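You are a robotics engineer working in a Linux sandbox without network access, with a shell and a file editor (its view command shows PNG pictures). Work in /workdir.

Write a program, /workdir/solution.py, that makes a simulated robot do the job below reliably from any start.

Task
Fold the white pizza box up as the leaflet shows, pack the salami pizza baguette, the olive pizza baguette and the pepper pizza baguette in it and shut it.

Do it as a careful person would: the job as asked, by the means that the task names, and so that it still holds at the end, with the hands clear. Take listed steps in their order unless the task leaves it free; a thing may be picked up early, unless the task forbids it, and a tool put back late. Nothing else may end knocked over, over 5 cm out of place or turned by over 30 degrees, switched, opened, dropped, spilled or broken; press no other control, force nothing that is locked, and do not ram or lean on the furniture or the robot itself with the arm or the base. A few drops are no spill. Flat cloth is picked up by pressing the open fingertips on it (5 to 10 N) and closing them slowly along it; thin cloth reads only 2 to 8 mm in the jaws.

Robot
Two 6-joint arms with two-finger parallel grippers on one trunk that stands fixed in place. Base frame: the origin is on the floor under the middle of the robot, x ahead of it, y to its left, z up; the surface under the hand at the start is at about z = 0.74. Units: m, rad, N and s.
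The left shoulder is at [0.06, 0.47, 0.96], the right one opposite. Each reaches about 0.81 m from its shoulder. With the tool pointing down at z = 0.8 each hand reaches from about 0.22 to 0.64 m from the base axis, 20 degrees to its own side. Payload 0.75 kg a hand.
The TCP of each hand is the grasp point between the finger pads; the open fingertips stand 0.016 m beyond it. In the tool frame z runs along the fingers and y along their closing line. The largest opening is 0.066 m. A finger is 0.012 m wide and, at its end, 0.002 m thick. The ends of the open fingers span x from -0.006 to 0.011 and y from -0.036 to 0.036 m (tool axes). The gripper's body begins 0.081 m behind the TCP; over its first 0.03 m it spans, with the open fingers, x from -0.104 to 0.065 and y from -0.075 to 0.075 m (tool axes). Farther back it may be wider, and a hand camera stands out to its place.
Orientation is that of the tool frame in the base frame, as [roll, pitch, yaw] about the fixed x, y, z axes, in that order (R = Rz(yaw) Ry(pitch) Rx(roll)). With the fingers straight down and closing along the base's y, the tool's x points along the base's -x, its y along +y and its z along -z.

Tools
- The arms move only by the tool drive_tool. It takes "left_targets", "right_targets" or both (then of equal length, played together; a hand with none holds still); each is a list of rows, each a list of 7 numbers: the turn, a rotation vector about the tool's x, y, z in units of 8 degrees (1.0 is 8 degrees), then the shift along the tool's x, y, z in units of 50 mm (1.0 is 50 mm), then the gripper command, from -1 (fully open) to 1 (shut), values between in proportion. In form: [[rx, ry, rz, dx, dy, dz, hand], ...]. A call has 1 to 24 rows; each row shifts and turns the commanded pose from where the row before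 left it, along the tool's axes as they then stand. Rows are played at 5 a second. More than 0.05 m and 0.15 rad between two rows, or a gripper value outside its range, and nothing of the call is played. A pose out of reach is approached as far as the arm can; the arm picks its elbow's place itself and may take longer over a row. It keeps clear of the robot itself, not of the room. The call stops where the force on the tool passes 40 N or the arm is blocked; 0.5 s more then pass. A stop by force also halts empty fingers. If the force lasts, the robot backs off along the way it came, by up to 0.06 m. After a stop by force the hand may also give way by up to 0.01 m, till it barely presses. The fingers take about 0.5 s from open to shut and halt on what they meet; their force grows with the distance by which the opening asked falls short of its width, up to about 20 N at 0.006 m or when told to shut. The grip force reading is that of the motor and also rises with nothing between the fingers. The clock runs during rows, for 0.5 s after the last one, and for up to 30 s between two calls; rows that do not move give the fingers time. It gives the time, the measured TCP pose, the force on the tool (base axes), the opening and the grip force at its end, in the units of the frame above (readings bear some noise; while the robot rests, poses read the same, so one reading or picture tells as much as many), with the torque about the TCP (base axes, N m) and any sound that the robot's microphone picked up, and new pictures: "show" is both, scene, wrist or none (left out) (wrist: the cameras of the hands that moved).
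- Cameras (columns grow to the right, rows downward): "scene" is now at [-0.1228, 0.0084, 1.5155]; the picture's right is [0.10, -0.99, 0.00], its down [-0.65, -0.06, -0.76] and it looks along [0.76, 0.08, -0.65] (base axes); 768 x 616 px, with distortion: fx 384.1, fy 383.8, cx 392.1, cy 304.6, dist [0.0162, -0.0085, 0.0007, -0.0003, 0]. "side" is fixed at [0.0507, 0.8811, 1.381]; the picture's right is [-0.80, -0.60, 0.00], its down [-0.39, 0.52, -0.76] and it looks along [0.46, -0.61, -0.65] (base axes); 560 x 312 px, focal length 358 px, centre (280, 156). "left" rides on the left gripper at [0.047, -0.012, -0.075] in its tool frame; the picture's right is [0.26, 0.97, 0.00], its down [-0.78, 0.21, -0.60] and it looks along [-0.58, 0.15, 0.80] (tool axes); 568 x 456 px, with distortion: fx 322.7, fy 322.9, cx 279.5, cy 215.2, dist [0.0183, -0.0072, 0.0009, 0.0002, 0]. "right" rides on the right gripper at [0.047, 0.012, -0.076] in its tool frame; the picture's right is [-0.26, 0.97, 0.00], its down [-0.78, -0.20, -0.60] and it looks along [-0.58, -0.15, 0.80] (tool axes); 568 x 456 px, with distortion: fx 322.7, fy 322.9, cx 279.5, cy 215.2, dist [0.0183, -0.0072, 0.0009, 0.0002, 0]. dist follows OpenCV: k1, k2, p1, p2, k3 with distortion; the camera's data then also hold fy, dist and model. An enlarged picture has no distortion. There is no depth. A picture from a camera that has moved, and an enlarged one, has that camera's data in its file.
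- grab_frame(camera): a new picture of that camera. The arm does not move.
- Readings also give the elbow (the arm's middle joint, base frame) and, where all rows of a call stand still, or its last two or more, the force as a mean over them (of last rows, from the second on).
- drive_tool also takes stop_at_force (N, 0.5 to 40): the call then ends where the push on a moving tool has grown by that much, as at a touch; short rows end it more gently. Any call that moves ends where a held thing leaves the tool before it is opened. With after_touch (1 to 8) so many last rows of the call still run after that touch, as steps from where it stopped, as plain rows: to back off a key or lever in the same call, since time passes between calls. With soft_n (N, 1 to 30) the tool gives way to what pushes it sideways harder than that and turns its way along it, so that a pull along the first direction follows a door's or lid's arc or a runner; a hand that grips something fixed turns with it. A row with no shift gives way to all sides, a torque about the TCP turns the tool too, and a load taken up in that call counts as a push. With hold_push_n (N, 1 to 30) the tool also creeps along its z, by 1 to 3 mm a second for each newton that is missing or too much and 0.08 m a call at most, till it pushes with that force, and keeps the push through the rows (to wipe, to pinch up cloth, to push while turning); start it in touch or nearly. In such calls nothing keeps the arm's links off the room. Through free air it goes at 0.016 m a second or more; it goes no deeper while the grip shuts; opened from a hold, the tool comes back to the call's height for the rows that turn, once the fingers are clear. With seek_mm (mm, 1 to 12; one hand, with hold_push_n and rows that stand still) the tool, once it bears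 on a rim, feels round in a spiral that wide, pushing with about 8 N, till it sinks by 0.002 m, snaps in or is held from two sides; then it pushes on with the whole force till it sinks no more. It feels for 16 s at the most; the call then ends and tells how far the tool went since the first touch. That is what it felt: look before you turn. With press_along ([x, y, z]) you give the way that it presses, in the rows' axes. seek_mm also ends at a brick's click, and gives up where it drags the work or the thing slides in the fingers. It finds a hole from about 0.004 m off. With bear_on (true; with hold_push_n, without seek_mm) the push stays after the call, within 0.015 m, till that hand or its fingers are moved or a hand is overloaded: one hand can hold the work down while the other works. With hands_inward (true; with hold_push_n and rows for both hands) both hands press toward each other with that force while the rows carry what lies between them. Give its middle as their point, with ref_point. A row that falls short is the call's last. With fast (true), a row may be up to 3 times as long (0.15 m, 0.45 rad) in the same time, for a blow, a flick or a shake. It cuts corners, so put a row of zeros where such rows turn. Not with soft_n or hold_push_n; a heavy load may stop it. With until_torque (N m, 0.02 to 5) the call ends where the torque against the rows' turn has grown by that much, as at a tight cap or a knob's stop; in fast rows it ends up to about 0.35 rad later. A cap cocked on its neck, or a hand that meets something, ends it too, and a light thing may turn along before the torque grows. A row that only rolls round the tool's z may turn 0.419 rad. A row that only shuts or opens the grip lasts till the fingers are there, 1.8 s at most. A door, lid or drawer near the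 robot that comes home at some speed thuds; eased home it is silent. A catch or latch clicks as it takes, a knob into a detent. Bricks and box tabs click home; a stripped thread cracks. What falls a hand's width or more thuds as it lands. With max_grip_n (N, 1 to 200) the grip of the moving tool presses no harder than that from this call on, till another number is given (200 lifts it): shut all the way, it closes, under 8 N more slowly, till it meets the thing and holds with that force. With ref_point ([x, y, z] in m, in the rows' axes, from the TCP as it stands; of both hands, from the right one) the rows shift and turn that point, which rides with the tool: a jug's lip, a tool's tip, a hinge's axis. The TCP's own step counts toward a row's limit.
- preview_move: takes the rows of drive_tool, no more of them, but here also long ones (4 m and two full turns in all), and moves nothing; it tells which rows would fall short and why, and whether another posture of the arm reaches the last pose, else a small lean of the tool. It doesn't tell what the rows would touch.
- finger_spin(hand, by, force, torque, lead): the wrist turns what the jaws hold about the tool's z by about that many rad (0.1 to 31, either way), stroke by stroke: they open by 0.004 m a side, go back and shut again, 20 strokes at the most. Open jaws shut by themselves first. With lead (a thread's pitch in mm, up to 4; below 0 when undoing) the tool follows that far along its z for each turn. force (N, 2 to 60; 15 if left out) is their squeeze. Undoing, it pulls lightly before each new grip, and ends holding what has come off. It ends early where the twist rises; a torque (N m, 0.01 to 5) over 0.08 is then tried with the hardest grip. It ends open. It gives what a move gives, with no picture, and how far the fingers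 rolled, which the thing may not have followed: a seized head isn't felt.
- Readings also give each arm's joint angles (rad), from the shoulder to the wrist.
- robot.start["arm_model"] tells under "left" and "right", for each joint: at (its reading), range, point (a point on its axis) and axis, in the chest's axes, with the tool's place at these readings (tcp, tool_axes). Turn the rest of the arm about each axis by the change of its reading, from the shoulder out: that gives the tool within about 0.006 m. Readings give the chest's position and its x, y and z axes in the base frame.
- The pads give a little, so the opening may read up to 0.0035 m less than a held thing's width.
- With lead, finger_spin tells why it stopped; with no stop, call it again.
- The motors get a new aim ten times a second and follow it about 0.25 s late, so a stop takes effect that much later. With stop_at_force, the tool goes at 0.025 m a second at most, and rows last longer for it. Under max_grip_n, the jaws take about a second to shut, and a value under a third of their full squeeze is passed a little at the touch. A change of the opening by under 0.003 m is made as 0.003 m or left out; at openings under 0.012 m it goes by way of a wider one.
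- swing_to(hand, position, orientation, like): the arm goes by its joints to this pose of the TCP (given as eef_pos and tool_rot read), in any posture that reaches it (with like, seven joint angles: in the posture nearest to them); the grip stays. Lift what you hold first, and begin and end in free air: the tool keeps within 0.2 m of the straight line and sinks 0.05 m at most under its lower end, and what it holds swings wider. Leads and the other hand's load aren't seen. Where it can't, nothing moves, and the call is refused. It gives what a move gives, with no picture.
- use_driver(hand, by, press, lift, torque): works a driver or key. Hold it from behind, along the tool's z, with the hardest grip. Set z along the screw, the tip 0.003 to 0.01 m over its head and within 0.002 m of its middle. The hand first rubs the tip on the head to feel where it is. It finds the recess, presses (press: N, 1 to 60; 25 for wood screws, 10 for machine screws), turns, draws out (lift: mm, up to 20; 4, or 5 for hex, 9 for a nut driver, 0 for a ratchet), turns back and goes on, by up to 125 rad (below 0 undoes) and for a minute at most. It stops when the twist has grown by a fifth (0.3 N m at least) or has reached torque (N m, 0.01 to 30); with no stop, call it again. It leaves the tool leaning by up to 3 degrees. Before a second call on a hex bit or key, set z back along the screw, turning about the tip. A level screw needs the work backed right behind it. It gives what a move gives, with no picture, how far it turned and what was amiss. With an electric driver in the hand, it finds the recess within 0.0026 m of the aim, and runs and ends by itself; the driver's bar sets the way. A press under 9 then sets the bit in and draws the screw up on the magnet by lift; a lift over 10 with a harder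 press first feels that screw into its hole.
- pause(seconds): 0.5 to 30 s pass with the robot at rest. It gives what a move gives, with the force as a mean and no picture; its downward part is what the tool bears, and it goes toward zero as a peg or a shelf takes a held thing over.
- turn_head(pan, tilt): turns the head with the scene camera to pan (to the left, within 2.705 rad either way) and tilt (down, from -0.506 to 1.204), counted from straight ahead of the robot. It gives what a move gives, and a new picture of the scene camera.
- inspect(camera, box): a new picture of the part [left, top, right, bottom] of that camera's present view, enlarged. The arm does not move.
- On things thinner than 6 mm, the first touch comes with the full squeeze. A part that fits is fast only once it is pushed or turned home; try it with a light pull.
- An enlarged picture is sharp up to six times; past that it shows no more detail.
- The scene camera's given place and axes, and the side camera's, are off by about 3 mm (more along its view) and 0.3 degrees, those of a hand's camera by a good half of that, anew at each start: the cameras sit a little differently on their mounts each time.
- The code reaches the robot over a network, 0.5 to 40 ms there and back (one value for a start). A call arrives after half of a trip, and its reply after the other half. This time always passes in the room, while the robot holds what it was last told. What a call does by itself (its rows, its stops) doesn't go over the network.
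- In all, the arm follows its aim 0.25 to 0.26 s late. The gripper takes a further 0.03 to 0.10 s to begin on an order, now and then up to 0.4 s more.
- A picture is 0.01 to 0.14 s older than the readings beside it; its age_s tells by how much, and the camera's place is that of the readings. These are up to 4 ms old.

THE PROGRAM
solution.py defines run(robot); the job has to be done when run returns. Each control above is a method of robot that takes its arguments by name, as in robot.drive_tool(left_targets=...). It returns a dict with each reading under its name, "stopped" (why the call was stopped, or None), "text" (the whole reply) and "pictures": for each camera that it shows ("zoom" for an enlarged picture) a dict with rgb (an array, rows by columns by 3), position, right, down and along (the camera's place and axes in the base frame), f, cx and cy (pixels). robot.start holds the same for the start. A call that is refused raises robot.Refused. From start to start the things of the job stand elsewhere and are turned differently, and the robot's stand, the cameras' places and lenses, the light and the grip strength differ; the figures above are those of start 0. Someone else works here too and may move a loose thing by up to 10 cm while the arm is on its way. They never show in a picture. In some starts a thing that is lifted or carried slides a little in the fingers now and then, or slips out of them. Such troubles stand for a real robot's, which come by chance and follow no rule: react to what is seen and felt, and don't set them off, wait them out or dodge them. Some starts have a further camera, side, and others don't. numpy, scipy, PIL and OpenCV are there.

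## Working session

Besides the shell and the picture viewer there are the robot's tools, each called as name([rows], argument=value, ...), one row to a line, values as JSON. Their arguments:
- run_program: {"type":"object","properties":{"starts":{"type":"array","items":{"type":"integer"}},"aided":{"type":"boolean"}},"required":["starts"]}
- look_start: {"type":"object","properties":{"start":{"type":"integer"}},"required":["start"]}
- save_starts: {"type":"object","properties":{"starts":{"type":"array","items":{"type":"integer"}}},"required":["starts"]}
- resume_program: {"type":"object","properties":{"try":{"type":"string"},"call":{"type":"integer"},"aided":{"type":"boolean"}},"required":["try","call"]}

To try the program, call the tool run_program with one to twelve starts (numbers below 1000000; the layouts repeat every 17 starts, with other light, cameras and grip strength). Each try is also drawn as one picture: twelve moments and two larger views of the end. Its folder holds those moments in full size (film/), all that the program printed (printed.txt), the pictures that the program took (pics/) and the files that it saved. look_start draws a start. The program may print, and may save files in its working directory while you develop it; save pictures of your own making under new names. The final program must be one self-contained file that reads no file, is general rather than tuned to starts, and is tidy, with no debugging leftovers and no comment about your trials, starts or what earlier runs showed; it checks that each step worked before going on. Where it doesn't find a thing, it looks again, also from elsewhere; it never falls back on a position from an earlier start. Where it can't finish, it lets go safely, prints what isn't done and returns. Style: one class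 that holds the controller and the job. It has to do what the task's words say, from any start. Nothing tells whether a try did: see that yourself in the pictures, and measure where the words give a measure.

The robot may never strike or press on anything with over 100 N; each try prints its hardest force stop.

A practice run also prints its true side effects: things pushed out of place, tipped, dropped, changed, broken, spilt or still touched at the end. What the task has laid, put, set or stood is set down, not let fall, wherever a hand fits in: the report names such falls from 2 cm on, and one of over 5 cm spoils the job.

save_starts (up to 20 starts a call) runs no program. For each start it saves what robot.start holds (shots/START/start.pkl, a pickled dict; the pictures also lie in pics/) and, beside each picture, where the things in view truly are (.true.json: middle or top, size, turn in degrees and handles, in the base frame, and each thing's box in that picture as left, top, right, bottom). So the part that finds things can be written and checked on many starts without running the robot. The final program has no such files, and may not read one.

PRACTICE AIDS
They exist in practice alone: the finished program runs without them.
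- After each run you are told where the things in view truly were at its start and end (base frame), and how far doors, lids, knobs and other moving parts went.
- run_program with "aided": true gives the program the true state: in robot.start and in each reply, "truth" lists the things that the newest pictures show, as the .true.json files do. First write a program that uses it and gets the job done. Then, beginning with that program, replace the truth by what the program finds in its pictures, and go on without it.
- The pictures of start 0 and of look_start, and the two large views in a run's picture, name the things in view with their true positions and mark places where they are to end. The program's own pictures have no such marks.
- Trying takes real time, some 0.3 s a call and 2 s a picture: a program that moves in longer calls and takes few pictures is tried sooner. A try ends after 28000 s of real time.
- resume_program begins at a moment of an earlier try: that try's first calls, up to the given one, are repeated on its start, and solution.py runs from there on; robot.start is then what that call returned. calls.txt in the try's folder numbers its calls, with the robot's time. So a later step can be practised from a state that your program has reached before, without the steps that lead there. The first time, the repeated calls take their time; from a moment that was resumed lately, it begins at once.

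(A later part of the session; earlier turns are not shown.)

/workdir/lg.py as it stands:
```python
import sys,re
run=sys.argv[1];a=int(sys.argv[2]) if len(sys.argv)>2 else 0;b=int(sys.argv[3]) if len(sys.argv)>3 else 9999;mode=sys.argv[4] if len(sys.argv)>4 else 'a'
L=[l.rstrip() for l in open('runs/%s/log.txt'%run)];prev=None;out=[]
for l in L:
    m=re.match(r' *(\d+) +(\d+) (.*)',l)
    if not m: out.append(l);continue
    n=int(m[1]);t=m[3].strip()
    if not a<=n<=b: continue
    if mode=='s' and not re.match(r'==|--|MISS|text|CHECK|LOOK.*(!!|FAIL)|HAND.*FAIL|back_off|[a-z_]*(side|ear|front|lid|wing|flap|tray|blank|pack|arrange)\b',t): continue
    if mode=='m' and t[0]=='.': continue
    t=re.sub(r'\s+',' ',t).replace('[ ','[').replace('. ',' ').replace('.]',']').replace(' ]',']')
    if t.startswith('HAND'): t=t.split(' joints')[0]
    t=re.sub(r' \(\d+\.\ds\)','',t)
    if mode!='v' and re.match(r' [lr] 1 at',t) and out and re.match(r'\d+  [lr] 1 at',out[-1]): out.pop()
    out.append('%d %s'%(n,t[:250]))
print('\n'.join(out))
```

```bash
cd /workdir; for s in 34 35 36 37 38 39 40 41 42 43 44 46; do echo -n "$s: "; python3 lg.py 066_start$s 0 330 a | awk '/LOOK/{match($0,/NS [^ ]*( FS [^ ]*)?/); a=substr($0,RSTART,RLENGTH)} /crease_side/{p=1; printf "\n  %s %s ", $1,$3; g=0} /== 4/{exit} p&&/pinch left/{printf "[%s] w %s>", a, w; g=1} / [lr] [0-9]+ at/{match($0,/w [0-9.]+/); w=substr($0,RSTART+2,RLENGTH-2); if(p&&g) printf "%s/", w} p&&/ (crease|carry) /{printf " %s ", $2} p&&/MISS/{if(!g) printf "[%s]", a; printf " MISS"; p=0} p&&/let_go/{p=0; printf " ok"}'; echo; done | cut -c1-125 | tr -d '\n' | sed 's/  */ /g; s/\([0-9][0-9]:\)/\n\1/g; s/NS [0-9]*\/[0-9?]*!* FS //g; s/NS //g; s/ carry / c /g; s/ crease / C /g' | cut -c1-420
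```

```text
34: 90 near [46/43] w 4.6>8.8/8.1/7.8/ 100 the [46/43] MISS 136 near [54/55] w 2.0> c 2.0/ C 2.4/2.0/ ok 212 far [39/39] w 5.5>13.4/ 221 the [39/39] MISS 242 far [43/43] w 4.3>2.2/ c 2.0/ C 2.7/2.0/ ok
35: 83 near [41/42] w 4.3>7.6/6.8/6.8/ c 5.4/ C 0.0/ 94 the MISS [41/42] MISS 127 near [47/47] w 4.0>9.7/7.9/7.9/ 137 the [47/47] MISS 175 near [56/60] w 1.8> c 1.8/ C 2.2/1.8/ ok 249 far 258 the [43/42] MISS 279 far [47/48] w 1.8> c 1.8/ C 2.5/1.8/ ok
36: 88 near [42/42] w 5.5>7.3/6.5/6.5/ c 4.2/ C 0.0/ 99 the MISS [42/42] MISS 133 near [55/50] w 1.8> c 1.8/ C 2.3/1.8/ ok 233 far [38/37] w 7.0>0.0/ 240 the [38/37] MISS 260 far [45/46] w 4.4>7.0/4.4/4.2/ c 0.0/ 272 the MISS [45/46] MISS
37: 113 near [46/46] w 3.9>9.2/9.2/8.7/ 123 the [46/46] MISS 163 near [58/58] w 1.8> c 1.8/ C 2.3/1.8/ ok 291 far [41/41] w 4.4>8.0/5.7/5.3/ c 4.8/ C 0.0/ 305 the MISS [41/41] MISS
38: 104 near [42/43] w 6.2>8.7/7.8/7.8/ 114 the [42/43] MISS 149 near [59/57] w 2.1> c 2.1/ C 2.8/2.1/ ok 228 far [32/39!!] w 2.8> c 2.5/ C 3.0/2.1/ ok
39: 102 near [42/42] w 5.4>7.1/6.5/6.1/ c 5.4/ C 0.0/ 114 the MISS [42/42] MISS 147 near [49/46] w 4.4>8.5/7.5/7.1/ 156 the [49/46] MISS 191 near [57/57] w 1.7> c 1.7/ C 2.0/1.7/ ok 270 far [42/41] w 2.0> C 2.4/1.7/ ok
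40: 90 near [42/43] w 2.2> c 2.2/ C 2.5/1.8/ ok 183 far [31/36] w 7.6>7.2/0.0/ 191 the [31/36] MISS 213 far [40/38] w 7.2>0.0/ 223 the [40/38] MISS 243 far [43/44] w 2.2> c 2.2/ C 2.9/1.8/ ok
41: 85 near [42/43] w 5.2>11.8/11.3/11.3/ 97 the [42/43] MISS 129 near [50/50] w 4.1>9.0/9.0/8.8/ 138 the [50/50] MISS 172 near [55/55] w 3.8>5.5/8.3/8.4/ 183 the [55/55] MISS 219 near [55/58] w 1.8> c 1.8/ C 2.2/1.8/ ok 312 far [34/34] w 3.6>7.0/5.2/4.8/ c 4.3/ C 0.0/ 325 the MISS [34/34] MISS
42: 78 near [42/42] w 2.1> c 2.1/ C 2.5/1.9/ ok 155 far [34/36] w 2.7> C 2.7/1.9/ ok
43: 92 near [44/44] w 1.8> c 1.8/ C 2.2/1.8/ ok 209 far [33/33] w 2.5> c 2.2/ C 2.5/1.8/ ok
44: 81 near [42/43] w 4.1>8.4/7.9/7.7/ 91 the [42/43] MISS 140 near [57/57] w 1.9> c 1.9/ C 2.6/1.9/ ok 219 far [38/36] w 3.1> C 2.9/1.9/ ok
46: 94 near [42/43] w 2.3> c 2.3/ C 2.9/2.1/ ok 179 far [31/39!!] w 2.9> c 2.6/ C 3.1/2.1/ ok
```

```bash
cd /workdir && wc -l src/*.py && cat src/d_fold.py
```

```text
  286 src/a_head.py
  295 src/b_move.py
  337 src/c_see.py
  375 src/d_fold.py
  279 src/e_pack.py
 1572 total
    # ---- Holding and bending card ----

    def on_panel(self, panel, spot, angles=None):
        """Where a spot (x, y, z) of the flat drawing is at these hinge angles, and the panel's turn."""
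        turn, shift = panel_frames({**self.angles(), **(angles or {})})[panel]
        return shift + turn @ spot, turn

    def grip_on(self, panel, spot, way, angles=None, flipped=True):
        """The pose that pinches a panel. Spot and the fingers' heading are those of the flat drawing."""
        point, turn = self.on_panel(panel, vec(*spot, 0), angles)
        return point, turn @ Rz(way) @ LEVEL @ Rz(180 * flipped), 0.0

    def take(self, arm, pose, opening=0.034):
        self.approach(arm, (*pose[:2], opening))
        self.pinch(arm)

    def crease(self, arm, pose, start, peak, rest, seconds):
        """Bend a pinched panel far past its place, let the crease set, and ease it back."""
        self.follow(arm, [pose(angle) for angle in steps(start, peak, 4)])
        self.wait(seconds)
        self.check_pinch(arm)
        self.follow(arm, [pose(angle) for angle in steps(peak, rest, 4)])

    def stands_at(self, place, slack):
        return np.hypot(*(self.state[BOX[:2]] - place)) < slack and abs(self.state[BOX[3]]) < 5 * slack

    def folding_place(self, least=0.402, inset=0.07):
        """A place at the table's edge that both arms reach, with room for the flat blank."""
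        return max(least, self.edge + inset), np.clip(0.2, self.free[0] + 0.23, self.free[1] - 0.41)

    # ---- Leaflet, step 2: the side walls ----

    def wall_spot(self):
        """Where along a side wall the left hand works, so that its wrist stays well bent."""
        return np.clip(0.25 - self.state[BOX[1]], -0.075, 0.06)

    def way_to_edge(self):
        """How far the blank has to slide for its near wall to overhang the table's edge."""
        x, y = self.folding_place(0.426, 0.133)
        return vec(x - 0.1065 - self.to_room((-0.1065, self.wall_spot(), 0))[0], y - self.state[BOX[1]], 0)

    def drag_blank(self):
        arm, point = self.left, vec(-0.02, 0.085, 0.011)
        self.approach(arm, (point, self.facing(arm, point, 0), 0.06))
        way = self.way_to_edge()
        self.drag(arm, way, 8)
        self.state[BOX[:3]] += way
        self.clear_view(arm, {})

    def tip_blank(self):
        """The left hand pins the far wall down while the right one tips the blank up about it."""
        self.restore_blank()
        wall, hinge = self.angle("near side") + 3, vec(0.1065, 0, CARD / 2)

        def pose(rise):
            for way in range(52, 53 + int(rise / 2)):
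                angles = {"near side": wall - 0.7 * rise}
                point, tool, _ = self.grip_on("near side", (-0.1245, -0.128), way, angles)
                point, tool = hinge + Ry(rise) @ (point - hinge), Ry(rise) @ tool
                if self.reaches(self.right, point, tool):
                    break
            return point, tool, 0.0

        self.take(self.right, pose(0), 0.04)
        self.approach(self.left, (vec(0.118, 0.04, 0.011), DOWN, 0.0))
        self.press_down(self.left, 12, bear_on=True)
        self.follow(self.right, [pose(rise) for rise in np.r_[steps(0, 52, 2.5), steps(52, 27, 2.5)]])
        self.regain(self.left)
        self.shift(self.left, (0.02, 0, 0.06))
        self.follow(self.right, [pose(rise) for rise in steps(27, 0, 2.5)])
        self.let_go(self.right)
        self.park(self.right)
        self.clear_view(self.left, {"far side": 16, "near side": 82})

    def roll_wall(self, side):
        """With one finger on the bottom, the other hooks a wall's edge and rolls the wall up."""
        arm, wall, sense = self.left, f"{side} side", SIDES[side]
        if side == "near":
            self.attempt("bring the blank to the table's edge",
                         lambda: (np.abs(self.way_to_edge()) < (0.007, 0.02, 1)).all(), self.drag_blank)
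        else:
            self.attempt("lift the far wall off the table", lambda: self.angle(wall) > 9, self.tip_blank)

        def pose(lean, width, opening, lift=0.0):
            tool = Ry(-sense * lean) @ JAWS_X
            return (*by_finger(-sense, vec(sense * 0.101, y, 0.008 + lift), tool, width)[:2], opening)

        (first, last), y, start = ROLL[side], self.wall_spot(), self.angle(wall)
        span = 0.004 + WALL * cosd(start - first)
        self.approach(arm, pose(first, 0.06, 0.06), pose(first, 0.06, 0.06, 0.065))
        self.press_down(arm, 6)
        squeeze = [pose(first, max(opening, span), opening) for opening in steps(0.06, span - 0.008, 0.0042)]
        self.follow(arm, squeeze + squeeze[-1:] * 2, hold_push_n=6, max_grip_n=8)
        width = self.width(arm)
        self.follow(arm, [pose(lean, width, arm.opening) for lean in steps(first, last, 2.4)], hold_push_n=6)
        self.follow(arm, [pose(last - 17, width, OPEN, 0.01)], max_grip_n=200)
        self.regain(arm)
        self.follow(arm, [pose(0, width, OPEN, 0.06)])
        self.clear_view(arm, {wall: (start + last - first) / 2.1})

    def crease_side(self, side):
        """Close the jaws round a wall so that it stands up between them, and crease it."""
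        arm, wall, sense = self.left, f"{side} side", SIDES[side]
        if self.angle(wall) < 30:
            raise RuntimeError(f"the {wall} has stayed low")
        y, depth, start = self.wall_spot(), 0.022, self.angle(wall) if self.angle(wall) > 60 else 39

        def scooping(opening):
            angle = max(start, heading((max(opening - CARD, 0), depth)))
            edge = self.on_panel(wall, vec(sense * 0.156, y, 0), {wall: angle})[0]
            edge[0] += sense * max(0, opening - 0.026) / 3
            point = by_finger(sense, edge, JAWS_X, max(opening, CARD), depth)[0]
            return point, JAWS_X, opening * (opening > 0.012)

        def bent(angle):
            spot = sense * (0.156 - depth), y
            return moved(self.grip_on(wall, spot, 90 + 90 * sense, {wall: angle}, sense > 0), (0, 0, 0.002))

        self.approach(arm, scooping(0.05))
        openings = *steps(0.05, 0.026, 0.006), *steps(0.026, 0.002, 0.003), 0, 0
        self.follow(arm, [scooping(opening) for opening in openings])
        self.pinch(arm)
        if not self.stands_at(self.folding_place(), 0.01):
            self.carry(self.folding_place(), [arm], [bent(90)])
        self.crease(arm, bent, 90, 144, 86, 30)
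        self.let_go(arm)
        self.clear_view(arm, {wall: 84})

    def raise_side(self, side):
        """Card springs back by half, so a flat wall is rolled twice before the jaws can take it."""
        wall = f"{side} side"
        if self.angle(wall) < 60:
            self.attempt(f"start the {wall} wall", lambda: self.angle(wall) > 22, partial(self.roll_wall, side))
            self.roll_wall(side)
        self.crease_side(side)

    # ---- Step 3: the ears ----

    def near_wall_grip(self, angle):
        return self.grip_on("near side", (-0.132, 0.035), -20, {"near side": angle})

    def restore_blank(self):
        """Bring the half-folded blank back to where it is worked on, if it has strayed."""
        if not self.stands_at(self.folding_place(), 0.025):
            pose = self.near_wall_grip(self.angle("near side") + 1)
            self.take(self.left, pose)
            self.carry(self.folding_place(), [self.left], [pose])
            self.let_go(self.left)
            self.clear_view(self.left, {})

    def fold_back_ear(self, side):
        ear, wall, sense = f"{side} back ear", f"{side} side", SIDES[side]

        def pose(angle):
            return self.grip_on(ear, (sense * 0.1335, 0.149), 90 + 90 * sense, {ear: angle, wall: 85})

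        self.take(self.left, pose(self.angle(ear)), 0.03)
        self.crease(self.left, pose, self.angle(ear), 150, 84, 20)
        self.let_go(self.left, 0.024)
        self.clear_view(self.left, {ear: 82, wall: 84})

    def fold_front_ear(self, side):
        """Sweep an ear in with the shut fingers, as the wrist can't turn that far here."""
        arm, ear, sense = self.left, f"{side} front ear", SIDES[side]

        def pose(angle, lift=0.0, off=0.009):
            point = self.on_panel(ear, vec(sense * 0.156, -0.1433, -off), {ear: angle})[0]
            point[2] = 0.05 + lift
            farthest = point + 0.02 * unit(point - self.to_box(SHOULDER[arm.name]))
            tool = self.leaning(arm, farthest, Rx(-27) @ JAWS_X_FLIPPED)
            return point + 0.02 * tool[:, 2], tool, 0.0

        start = self.angle(ear)
        self.approach(arm, pose(start, 0, 0.018), pose(start, 0.05, 0.018))
        self.follow(arm, [pose(angle) for angle in steps(start, 133, 9)])
        self.wait(20)
        self.follow(arm, [pose(angle) for angle in steps(133, 60, 10)] + [pose(60, 0.05)])
        self.clear_view(arm, {ear: 88, f"{side} side": 84})

    def open_ears(self):
        return [(side, end) for end in ("back", "front") for side in SIDES
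                if self.angle(f"{side} {end} ear") < 72]

    def fold_ears(self):
        self.restore_blank()
        point = vec(0, -0.19, 0.011)
        pose = point, self.facing(self.right, point, 36), 0.04
        self.approach(self.right, pose, moved(pose, (0, 0, 0.06)))
        self.press_down(self.right, 8, bear_on=True)
        for side, end in self.open_ears():
            (self.fold_back_ear if end == "back" else self.fold_front_ear)(side)
        self.lift_off(self.right)
        self.clear_view(self.right, {})

    # ---- Steps 4 to 6: the front wall ----

    def front_angles(self, rise, fold):
        top = min(max(fold / 2, fold - 13), 90)
        return {"front wall": rise, "wall top": top, "inner wall": fold - top}

    def front_fold(self):
        return self.angle("wall top") + self.angle("inner wall")

    def raise_front(self):
        """The left hand holds the near wall while the right one's fingers roll the front up and over."""
        left, right = self.arms
        rise, fold = self.angle("front wall"), self.front_fold()
        out = 0.092 if fold < 35 else 0.04

        def pushing(rise, fold, out=out, off=0.005):
            panel = "inner wall" if out > 0.05 else "front wall"
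            point = self.on_panel(panel, vec(-0.075, -0.1065 - out, -off), self.front_angles(rise, fold))[0]
            point[2] = max(point[2], 0.008)
            return point, self.facing(right, point, 38), 0.0

        held = self.near_wall_grip(self.angle("near side") + 1)
        self.take(left, held, 0.03)
        if rise < 20:
            beside = moved(pushing(0, 0, 0.095), (0, -0.032, 0.008))
            self.approach(right, moved(beside, (0, 0, 0.018)), moved(beside, (0, 0, 0.06)))
            self.shift(left, (0.009, 0, 0.06), stride=0.01)
            self.follow(right, [beside, pushing(0, 0, 0.095)], stride=0.008)
        else:
            self.approach(right, pushing(rise, fold, off=0.018))
        held = moved(self.near_wall_grip(92), (0, 0, -0.002))
        self.follow(left, [held], stride=0.01)
        rises = steps(max(rise, 5), 90, 4)
        x, y = self.folding_place(0.375 + np.clip(self.state[BOX[1]] - 0.1, 0, 0.027))
        place = x, np.clip(0.19, y - 0.09, y)
        self.carry(place, self.arms, [held, [pushing(angle, fold) for angle in rises]], 1 - cosd(rises))
        self.follow(right, [pushing(90, angle, 0.085) for angle in (fold, *steps(fold, 120, 8))])
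        point = self.hand(right)[0]
        away = heading(point - self.to_box(SHOULDER["right"]))
        self.follow(right, [(point, self.leaning(right, point, Rz(away + turn) @ Ry(-lean) @ DOWN), 0.0)
                            for turn, lean in ((0, 25), (-30, 45))])
        self.let_go(left, 0.03, 0.07)
        squared = {f"{side} {part}": 90 for side in SIDES for part in ("side", "front ear")}
        self.clear_view(left, {**self.front_angles(90, 103), **squared})
        if self.angle("front wall") < 80 or self.front_fold() < 60:
            raise RuntimeError("the front wall hasn't rolled over")

    def lock_front(self):
        """Straddle the front, squeeze the inner wall down, and rock it till its tabs click."""
        self.restore_blank()
        self.raise_front()
        arm, x, start = self.left, 0.045, self.front_fold()
        pitch = next((pitch for pitch in range(0, 30, 3)
                      if self.reaches(arm, vec(x, -0.108, 0.01), Rx(3) @ Ry(-pitch) @ DOWN)), 30)

        def pose(fold, lift=0.0, gap=0.004):
            point = self.on_panel("inner wall", vec(x, -0.2036, -0.0025), self.front_angles(90, fold))[0]
            return by_finger(1, point + (0, 0, lift), Rx(-3) @ Ry(-pitch) @ DOWN, point[1] + 0.108 + gap)

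        self.approach(arm, pose(start, 0.025, 0.011), pose(start, 0.06, 0.011))
        self.follow(arm, [pose(start, 0, 0.011)] + [pose(fold) for fold in steps(start, 118, 5)], stride=0.008)
        self.follow(self.right, [moved(self.backed(self.right, self.hand(self.right), 0.05), (0, 0, 0.025))])
        self.park(self.right)
        self.heard = ""
        self.follow(arm, [pose(fold, -0.003) for fold in steps(118, 136, 5)], may_stop=True)
        self.check_place(arm, 0.018, "the fingers have landed on the front wall")
        for poses in ([pose(fold, -0.004, 0.002) for fold in steps(136, 160, 5)],
                      [pose(160, -0.004, 0.002)] * 2,
                      [(*pose(fold, 0, 0)[:2], 0.0) for fold in (165, 170, 175, 180, 180, 180)],
                      [(*pose(180, lift, 0)[:2], 0.0) for lift in (0.002, 0.004, 0.006, 0.008, 0.008)]):
            self.follow(arm, poses, may_stop=True)
        for number, roll in enumerate((-10, 3) * 6):
            tool = Rx(roll) @ Ry(-pitch) @ DOWN
            point = by_finger(-1, vec(x, -0.108, 0.013), tool, self.width(arm))[0]
            self.follow(arm, [(point, tool, 0.0)] * 3, stride=0.002, may_stop=True)
            if roll > 0 and number > 2 and self.heard.count("click") >= 2:
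                break
        self.let_go(arm, 0.04, 0.07)
        self.clear_view(arm, self.front_angles(90, 180))

    # ---- Steps 7 and 8: the lid, its wings and its flap ----

    def hold_box(self, place, slack=0.012):
        """Pinch the near wall with the right hand, bring the box to a place and hold it down."""
        arm = self.right
        if not self.holds(arm):
            self.take(arm, self.grip_on("near side", (-0.133, -0.045), 47, {"near side": 90}), 0.03)
            self.shift(arm, HOLD_DOWN)
        self.look()
        if not self.stands_at(place, slack):
            self.shift(arm, -HOLD_DOWN)
            self.carry(place, [arm], [self.hand(arm)])
            self.shift(arm, HOLD_DOWN)
            self.look()

    def release_box(self):
        if self.holds(self.right):
            self.let_go(self.right, back=0.075)
            self.clear_view(self.right, {})

    def lid_place(self):
        return max(0.41, self.edge + 0.09), np.clip(0.17, self.free[0] + 0.125, self.free[1] - 0.33)

    def flap_grip(self, x, back, lid, flap):
        return self.grip_on("flap", (x, 0.3755), -68, {"back wall": back, "lid": lid, "flap": flap})

    def raise_lid(self):
        """Slip a finger under the flap while the blank is rolled, pinch it and draw the lid up."""
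        left, right = self.arms
        x, start = -0.04, self.angle("back wall")

        def under(rise, opening=0.045):
            edge = self.on_panel("flap", vec(x, 0.3995, 0), {"back wall": 0.55 * rise, "lid": 0.45 * rise, "flap": 0})
            tool = Rx(-45 - rise / 3) @ Ry(-22) @ DOWN
            return (*by_finger(1, edge[0], tool, max(opening, CARD), 0.022)[:2], opening)

        if start + self.angle("lid") < 12:
            place = self.lid_place()
            self.hold_box((place[0], np.clip(self.free[1] - 0.6, self.free[0] + 0.125, place[1])))
            beside, beneath = (by_finger(1, vec(x, *at), under(0)[1], 0.045) for at in ((0.41, 0.015), (0.381, 0.006)))
            self.approach(left, moved(beside, (0, 0.008, 0.025)), moved(beside, (0, -0.01, 0.08)))
            held, pivot = self.hand(right), vec(0.13, 0, 0)
            rolled = [(pivot + Ry(roll) @ (held[0] - HOLD_DOWN - pivot), Ry(roll) @ held[1], 0.0)
                      for roll in range(0, 16, 3)]
            self.follow(right, rolled[1:])
            self.follow(left, [beside, beneath], stride=0.008)
            self.follow(right, rolled[-2::-1] + [held])
            self.follow(left, [under(rise) for rise in steps(3, 30, 3)]
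                        + [under(30, opening) for opening in (0.037, 0.029, 0.021, 0.013, 0, 0, 0)])
            self.pinch(left)
            start = 16.5
        else:
            self.hold_box(self.lid_place())
            self.take(left, self.flap_grip(x, start, self.angle("lid"), self.angle("flap")), 0.04)
        backs = steps(start, 90, 2.5)
        poses = [self.flap_grip(x, back, 13.5 + back / 8, 0) for back in backs]
        self.carry(self.lid_place(), self.arms, [poses, self.hand(right)], steps(0, 1, 1 / len(backs)))
        self.follow(left, [self.flap_grip(x, 90, lid, 0) for lid in (27, 30, 33)])
        self.wait(20)
        self.check_pinch(left)
        self.follow(left, [self.flap_grip(x, back, 0.4 * back, 0) for back in steps(85, 50, 5)])
        self.let_go(left, 0.04, 0.05)
        self.clear_view(left, {"back wall": 42, "lid": 20, "flap": 0})

    def lid_is_up(self):
        return self.angle("back wall") + self.angle("lid") > 46

    def fold_wing(self, side):
        wing, sense = f"{side} wing", SIDES[side]
        self.attempt("raise the lid", self.lid_is_up, self.raise_lid)
        self.hold_box(self.lid_place())

        def pose(angle):
            slant = 28 if side == "near" else np.clip(angle / 4, 0, 28)
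            return self.grip_on(wing, (sense * 0.1255, 0.3215), -90 - sense * slant, {wing: angle})

        self.take(self.left, pose(self.angle(wing)), 0.04)
        self.crease(self.left, pose, self.angle(wing), 150, 95, 40)
        self.let_go(self.left, 0.024, 0.075)
        self.clear_view(self.left, {wing: 84, **{name: self.angle(name) for name in ("back wall", "lid", "flap")}})

    def fold_flap(self):
        self.attempt("raise the lid", self.lid_is_up, self.raise_lid)
        self.hold_box(self.lid_place())
        back, lid, start = map(self.angle, ("back wall", "lid", "flap"))

        def pose(angle):
            share = np.clip((angle - start) / 50, 0, 1)
            return self.flap_grip(0.02, back + (42 - back) * share, lid + (13 - lid) * share, angle)

        self.take(self.left, pose(start), 0.04)
        self.crease(self.left, pose, start, 145, 95, 40)
        self.let_go(self.left, 0.03, 0.05)
        self.clear_view(self.left, {"back wall": 42, "lid": 16, "flap": 83})

    def fold_lid_edges(self):
        for side in ("near", "far"):
            self.attempt(f"fold the {side} wing in", lambda: self.angle(f"{side} wing") > 81.5,
                         lambda: self.fold_wing(side))
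        self.attempt("fold the flap in", lambda: self.angle("flap") > 74, self.fold_flap)
```

```bash
cd /workdir && cat src/e_pack.py
```

```text
    # ---- Packing ----

    def from_room(self, point, tool, opening):
        return self.to_box(point), self.box_frame()[1].T @ tool, opening

    def baguette_grip(self, arm, point, yaw, pitch):
        """The open jaws round a baguette's middle, leaning along it toward the shoulder."""
        along = Rz(yaw)[:, 0] * np.sign(Rz(yaw)[:, 0] @ (point - SHOULDER[arm.name]))
        tip = point + (0, 0, TRAY_FLOOR + 0.0025 + 0.004 * sind(pitch))
        return self.from_room(tip, Rz(heading(along)) @ Ry(-pitch) @ DOWN, OPEN)

    def slot_grip(self, arm, kind, pitch, box):
        turn = rotmat((0, 0, box[3]))
        slot = box[:3] + turn @ vec(SLOTS[kind], 0.007 * SENSE[arm.name], CARD - TRAY_FLOOR)
        return self.baguette_grip(arm, slot, heading(turn[:, 1]), min(pitch, 26))

    def packing_way(self, kind, point, yaw, box):
        """The arm and the least pitch with which one grip takes a baguette to its slot, if any."""
        for pitch, arm in product((0, 10, 18, 26, 35), self.arms):
            if pitch > 26 and arm is self.left and box[1] - point[1] < 0.238:
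                continue
            poses = self.baguette_grip(arm, point, yaw, pitch), self.slot_grip(arm, kind, pitch, box)
            if all(self.reaches(arm, *moved(pose, (0, 0, lift))[:2]) for pose in poses for lift in (0, LIFT)):
                return arm, pitch
        return None

    def arrange(self, food):
        """Move the box, and the tray as little as will do, till each baguette can go to its slot."""
        room = self.tray[0][0] - self.edge - 0.09 if self.tray else 0
        shifts = product(np.linspace(0, -max(room, 0), 13), np.linspace(0, 0.12 * bool(self.tray), 13), [0])
        for shift, gap in product(sorted(map(np.array, shifts), key=np.linalg.norm), (0.122, 0.142)):
            box = vec(max(0.378, self.edge + 0.075), self.free[0] + shift[1] + gap, self.state[BOX[2]], 0)
            if box[1] < min(self.free[1] - 0.3, 0.26) and all(
                    self.packing_way(kind, point + (shift + (slack, 0, 0)) * self.on_tray(point), yaw,
                                     box + (slack, 0, 0, 0))
                    for kind, (point, yaw) in food.items() for slack in (0, 0.008)):
                if not self.stands_at(box[:2], 0.006):
                    self.hold_box(box[:2], 0.006)
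                    self.release_box()
                if shift.any():
                    self.drag_tray(shift)
                return
        raise RuntimeError("a baguette is out of reach")

    def on_tray(self, point):
        return bool(self.tray) and outside(((point - self.tray[0]) @ Rz(self.tray[1]))[:2], TRAY) < 0

    def drag_tray(self, shift):
        """Slide the tray by two fingertips that press on a free strip of its floor."""
        food = self.find_food()
        if not self.tray:
            raise RuntimeError("the tray can't be made out")
        middle, yaw = self.tray
        strips = [middle + Rz(yaw) @ vec(along, 0, 0) for along in np.arange(-0.07, 0, 0.002)]
        strip = max(strips[::-1], key=lambda p: min([0.04] + [
            outside(((p - point) @ Rz(turn))[:2], SAUCE) for point, turn in food.values()]))
        for pitch, arm in product((0, 8, 16, 24), self.arms[::-1]):
            poses = [self.from_room(strip + way + (0, 0, 0.012), Rz(yaw) @ Ry(-pitch) @ DOWN, 0.06)
                     for way in (0, shift)]
            if all(self.reaches(arm, *pose[:2]) for pose in poses):
                break
        hover = moved(poses[0], (0, 0, 0.07))
        self.travel(arm, self.solve(arm, *hover[:2]), hover[2])
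        view = self.hand_view(arm)
        for point, turn in food.values():
            if outside(((strip - point) @ Rz(turn))[:2], SAUCE) < 0.03:
                self.sight_baguette(view, point, turn)
        self.arrive(arm, moved(poses[0], (0, 0, 0.02)))
        self.follow(arm, poses[:1], stride=0.006)
        self.drag(arm, shift, 9)
        self.park(arm)
        self.find_food()
        self.tray_moved = self.tray_moved + (self.tray[0] - middle if self.tray else shift)

    def sight_baguette(self, view, point, yaw, height=SAUCE_HEIGHT):
        """Place a baguette exactly by a hand's camera."""
        matches = self.outlines(view, view.sauce, SAUCE, point, 0.03, yaw + np.arange(-12, 13), height, 0.001)
        if not matches or matches[0][0] < 0.2:
            raise RuntimeError("the baguette isn't where it was")
        return matches[0][1:]

    def grasp_baguette(self, arm, point, yaw, pitch):
        hover = moved(self.baguette_grip(arm, point, yaw, pitch), (0, 0, LIFT))
        self.travel(arm, self.solve(arm, *hover[:2]), OPEN)
        pose = self.baguette_grip(arm, *self.sight_baguette(self.hand_view(arm), point, yaw), pitch)
        self.arrive(arm, moved(pose, (0, 0, 0.028)))
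        self.follow(arm, [pose], stride=0.006)
        for _ in range(3):
            self.set_jaws(arm, [0] * 8, max_grip_n=4.5)
            if self.width(arm) < 0.052:
                break
            self.shift(arm, (0, 0, 0.002))
        self.follow(arm, [(*moved(self.hand(arm), (0, 0, LIFT))[:2], 0.0)], stride=0.012)
        self.check_load(arm)

    def check_load(self, arm):
        if not 0.036 < self.width(arm) < 0.054:
            raise RuntimeError("the baguette isn't in the hand")

    def pack(self, kind):
        """Take one baguette from the tray and set it down in its slot."""
        self.look()
        food = self.find_food()
        wanted = {name: food[name] for name in SLOTS if name in food and not self.in_box(food[name][0])}
        if kind not in wanted:
            raise RuntimeError(f"the {kind} baguette is not to be seen")
        if not all(self.packing_way(name, *at, self.state[BOX]) for name, at in wanted.items()):
            self.arrange(wanted)
            wanted = self.find_food()
        way = kind in wanted and self.packing_way(kind, *wanted[kind], self.state[BOX])
        if not way:
            raise RuntimeError(f"the {kind} baguette is out of reach")
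        arm, pitch = way
        self.grasp_baguette(arm, *wanted[kind], pitch)
        for _ in range(2):
            slot = (*self.slot_grip(arm, kind, pitch, self.state[BOX])[:2], 0.0)
            self.follow(arm, [moved(slot, (0, 0, LIFT))], stride=0.015)
            self.look()
        self.arrive(arm, moved(slot, (0, 0, 0.03)))
        self.check_load(arm)
        self.follow(arm, [slot], stride=0.005)
        if kind == "olive":
            self.shift(arm, (0.019, 0, 0), stride=0.004, may_stop=True)
        self.set_jaws(arm, [0.058] * 4, max_grip_n=200)
        self.shift(arm, (0, 0, LIFT), stride=0.012)
        self.clear_view(arm, {})

    def in_box(self, point):
        return np.abs(self.to_box(point)[:2]).max() < 0.085

    def is_packed(self, kind):
        food = self.find_food()
        return kind in food and self.in_box(food[kind][0])

    # ---- Step 9: shutting ----

    def behind_lid(self, back, lid, out=0.09, off=0.005):
        """The left hand's shut fingers on the outside of the lid, this far out from its hinge."""
        point = self.on_panel("lid", vec(0, 0.1559 + out, -off), {"back wall": back, "lid": lid})[0]
        slope = back + lid
        tool = Rx(min(slope - 132, -22 - 0.6 * np.clip(slope - 135, 0, 25))) @ Ry(-15) @ DOWN
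        return point, self.leaning(self.left, point, tool), 0.0

    def push_lid(self, first, last, out):
        self.follow(self.left, [self.behind_lid(90, lid, out) for lid in steps(first, last, 3)])
        self.check_place(self.left, 0.015, "the lid catches")

    def shut_lid(self):
        """The left hand pushes the lid down; the right one backs the box and tucks the flap in."""
        left, right = self.arms

        def at_front(y, z):
            return vec(-0.02, y, z), Rx(40) @ JAWS_X_FLIPPED, 0.0

        self.fold_lid_edges()
        self.hold_box((self.edge + 0.125, np.clip(self.free[1] - 0.5, self.free[0] + 0.125, self.lid_place()[1])))
        back, lid = self.angle("back wall"), self.angle("lid")
        self.approach(left, self.behind_lid(back, lid, 0.15, 0.025), self.behind_lid(back, lid, 0.18, 0.055))
        self.follow(left, [self.behind_lid(back + (90 - back) * share, lid + (25 - lid) * share, 0.15 - 0.06 * share)
                           for share in steps(0, 1, 0.08)])
        self.push_lid(25, 37, 0.09)
        self.let_go(right, 0.024, 0.09)
        self.follow(right, [at_front(-0.135, 0.08), at_front(-0.13, 0.04)])
        self.arrive(right, at_front(-0.114, 0.035))
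        self.push_lid(37, 47, 0.09)
        self.push_lid(47, 57, 0.09)
        self.follow(left, [self.behind_lid(90, 57 + k, 0.09 + 0.008 * k) for k in range(1, 11)])
        self.follow(right, [at_front(-0.125, 0.04)])
        self.arrive(right, at_front(-0.125, 0.07))
        self.push_lid(67, 76, 0.17)
        self.follow(right, [at_front(-0.092, 0.07)], stride=0.005)
        self.push_lid(76, 84, 0.17)
        self.follow(right, [at_front(-0.125, 0.07), at_front(-0.125, 0.04)])
        self.follow(left, [self.behind_lid(90, lid, 0.17) for lid in steps(84, 93, 2)])
        self.wait(10)
        self.shift(left, (0, 0, 0.06), stride=0.01)
        self.shift(right, (0, -0.02, 0.06))
        self.expect({"back wall": 90, "lid": 90, "flap": 90, "near wing": 90, "far wing": 90})
        self.park(right)
        self.wait(10)
        self.clear_view(left, {})

    def is_shut(self):
        return self.angle("back wall") + self.angle("lid") > 175 and self.angle("flap") > 80

    # ---- The job ----

    def survey(self):
        """Find the box and the table, and learn the arms' errors from views of the flat blank."""
        for arm in self.arms:
            self.park(arm)
        self.find_box()
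        self.measure_table(self.zoom_on(self.card_points(), 0.2))
        self.find_food()
        views = {"left": [((-0.05, 0.26, 0.11), Rx(-45) @ Ry(-22) @ DOWN), ((0.06, 0.1, 0.09), Ry(-45) @ JAWS_X),
                          ((-0.08, 0.08, 0.08), Ry(40) @ JAWS_X), ((0, -0.08, 0.08), JAWS_X_FLIPPED)],
                 "right": [((-0.05, -0.2, 0.15), Rz(60) @ Ry(-38) @ DOWN),
                           ((-0.06, -0.12, 0.08), Rx(27) @ JAWS_X_FLIPPED)]}
        for arm in self.arms:
            for point, tool in views[arm.name]:
                q = self.solve(arm, vec(*point), self.leaning(arm, vec(*point), tool))
                if within(q, JOINT_EASE) and self.gaps(arm, [(q, OPEN)])[0] > 0.025:
                    self.travel(arm, q, OPEN)
                    self.look(arm)
            self.park(arm)
        self.surveyed = True

    def withdraw(self, arm):
        """Set down a baguette if one is held, open the jaws and draw the hand back."""
        self.regain(arm)
        loaded = arm.opening == 0 and self.width(arm) > 0.03
        if loaded:
            drop = max(self.hand(arm)[0][2] - 0.007, 0)
            self.shift(arm, (0, 0, -drop), stride=0.004, stop_at_force=6, may_stop=True)
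        opening = 0.06 if loaded else min(OPEN, self.width(arm) + 0.018)
        self.set_jaws(arm, [opening] * 3, max_grip_n=200, may_stop=True)
        self.follow(arm, [self.backed(arm, self.hand(arm), 0.07)], stride=0.012, may_stop=True)

    def back_off(self):
        """Let go of everything, park the arms and look at the box anew."""
        for arm in self.arms:
            if np.abs(arm.aim - PARKED).max() > 0.1:
                with suppress(RuntimeError):
                    self.withdraw(arm)
        self.unseen.update(HINGE)
        for arm in self.arms:
            self.park(arm)
        self.find_box()

    def attempt(self, aim, done, step):
        """Repeat a step until a look shows it done, backing off whenever it misses."""
        for _ in range(TRIES):
            if done():
                return
            try:
                step()
            except RuntimeError as miss:
                print(f"Trying to {aim}: {miss}.")
                self.back_off()
        if not done():
            raise RuntimeError(f"could not {aim}")

    def plan(self):
        """What is to be done in order: its name, how to tell that it is done, and how to do it."""
        def stands(hinge, least):
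            return lambda: self.angle(hinge) > least

        return [
            ("survey the table", lambda: self.surveyed, self.survey),
            ("raise the near side wall", stands("near side", 72), partial(self.raise_side, "near")),
            ("raise the far side wall", stands("far side", 80), partial(self.raise_side, "far")),
            ("set the near side wall upright", stands("near side", 80), partial(self.raise_side, "near")),
            ("fold the ears in", lambda: not self.open_ears(), self.fold_ears),
            ("lock the front wall", lambda: self.angle("front wall") > 82 and self.front_fold() > 150,
             self.lock_front),
            ("raise the lid", self.lid_is_up, self.raise_lid),
            ("fold the wings and the flap in", lambda: min(map(self.angle, NAMES[-3:])) > 74,
             self.fold_lid_edges),
            ("let go of the box", lambda: not self.holds(self.right), self.release_box),
            *[(f"pack the {kind} baguette", partial(self.is_packed, kind), partial(self.pack, kind))
              for kind in SLOTS],
            ("put the tray back", lambda: np.linalg.norm(self.tray_moved) < 0.02,
             lambda: self.drag_tray(-self.tray_moved)),
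            ("shut the lid", self.is_shut, self.shut_lid),
        ]

    def run(self):
        plan = self.plan()
        for number, step in enumerate(plan):
            try:
                self.attempt(*step)
            except RuntimeError as failure:
                print(f"Stopped: {failure}. Not done: {', '.join(aim for aim, *_ in plan[number:])}.")
                return
        print("The box is folded, packed and shut.")


def run(robot):
    BoxPacker(robot).run()
```

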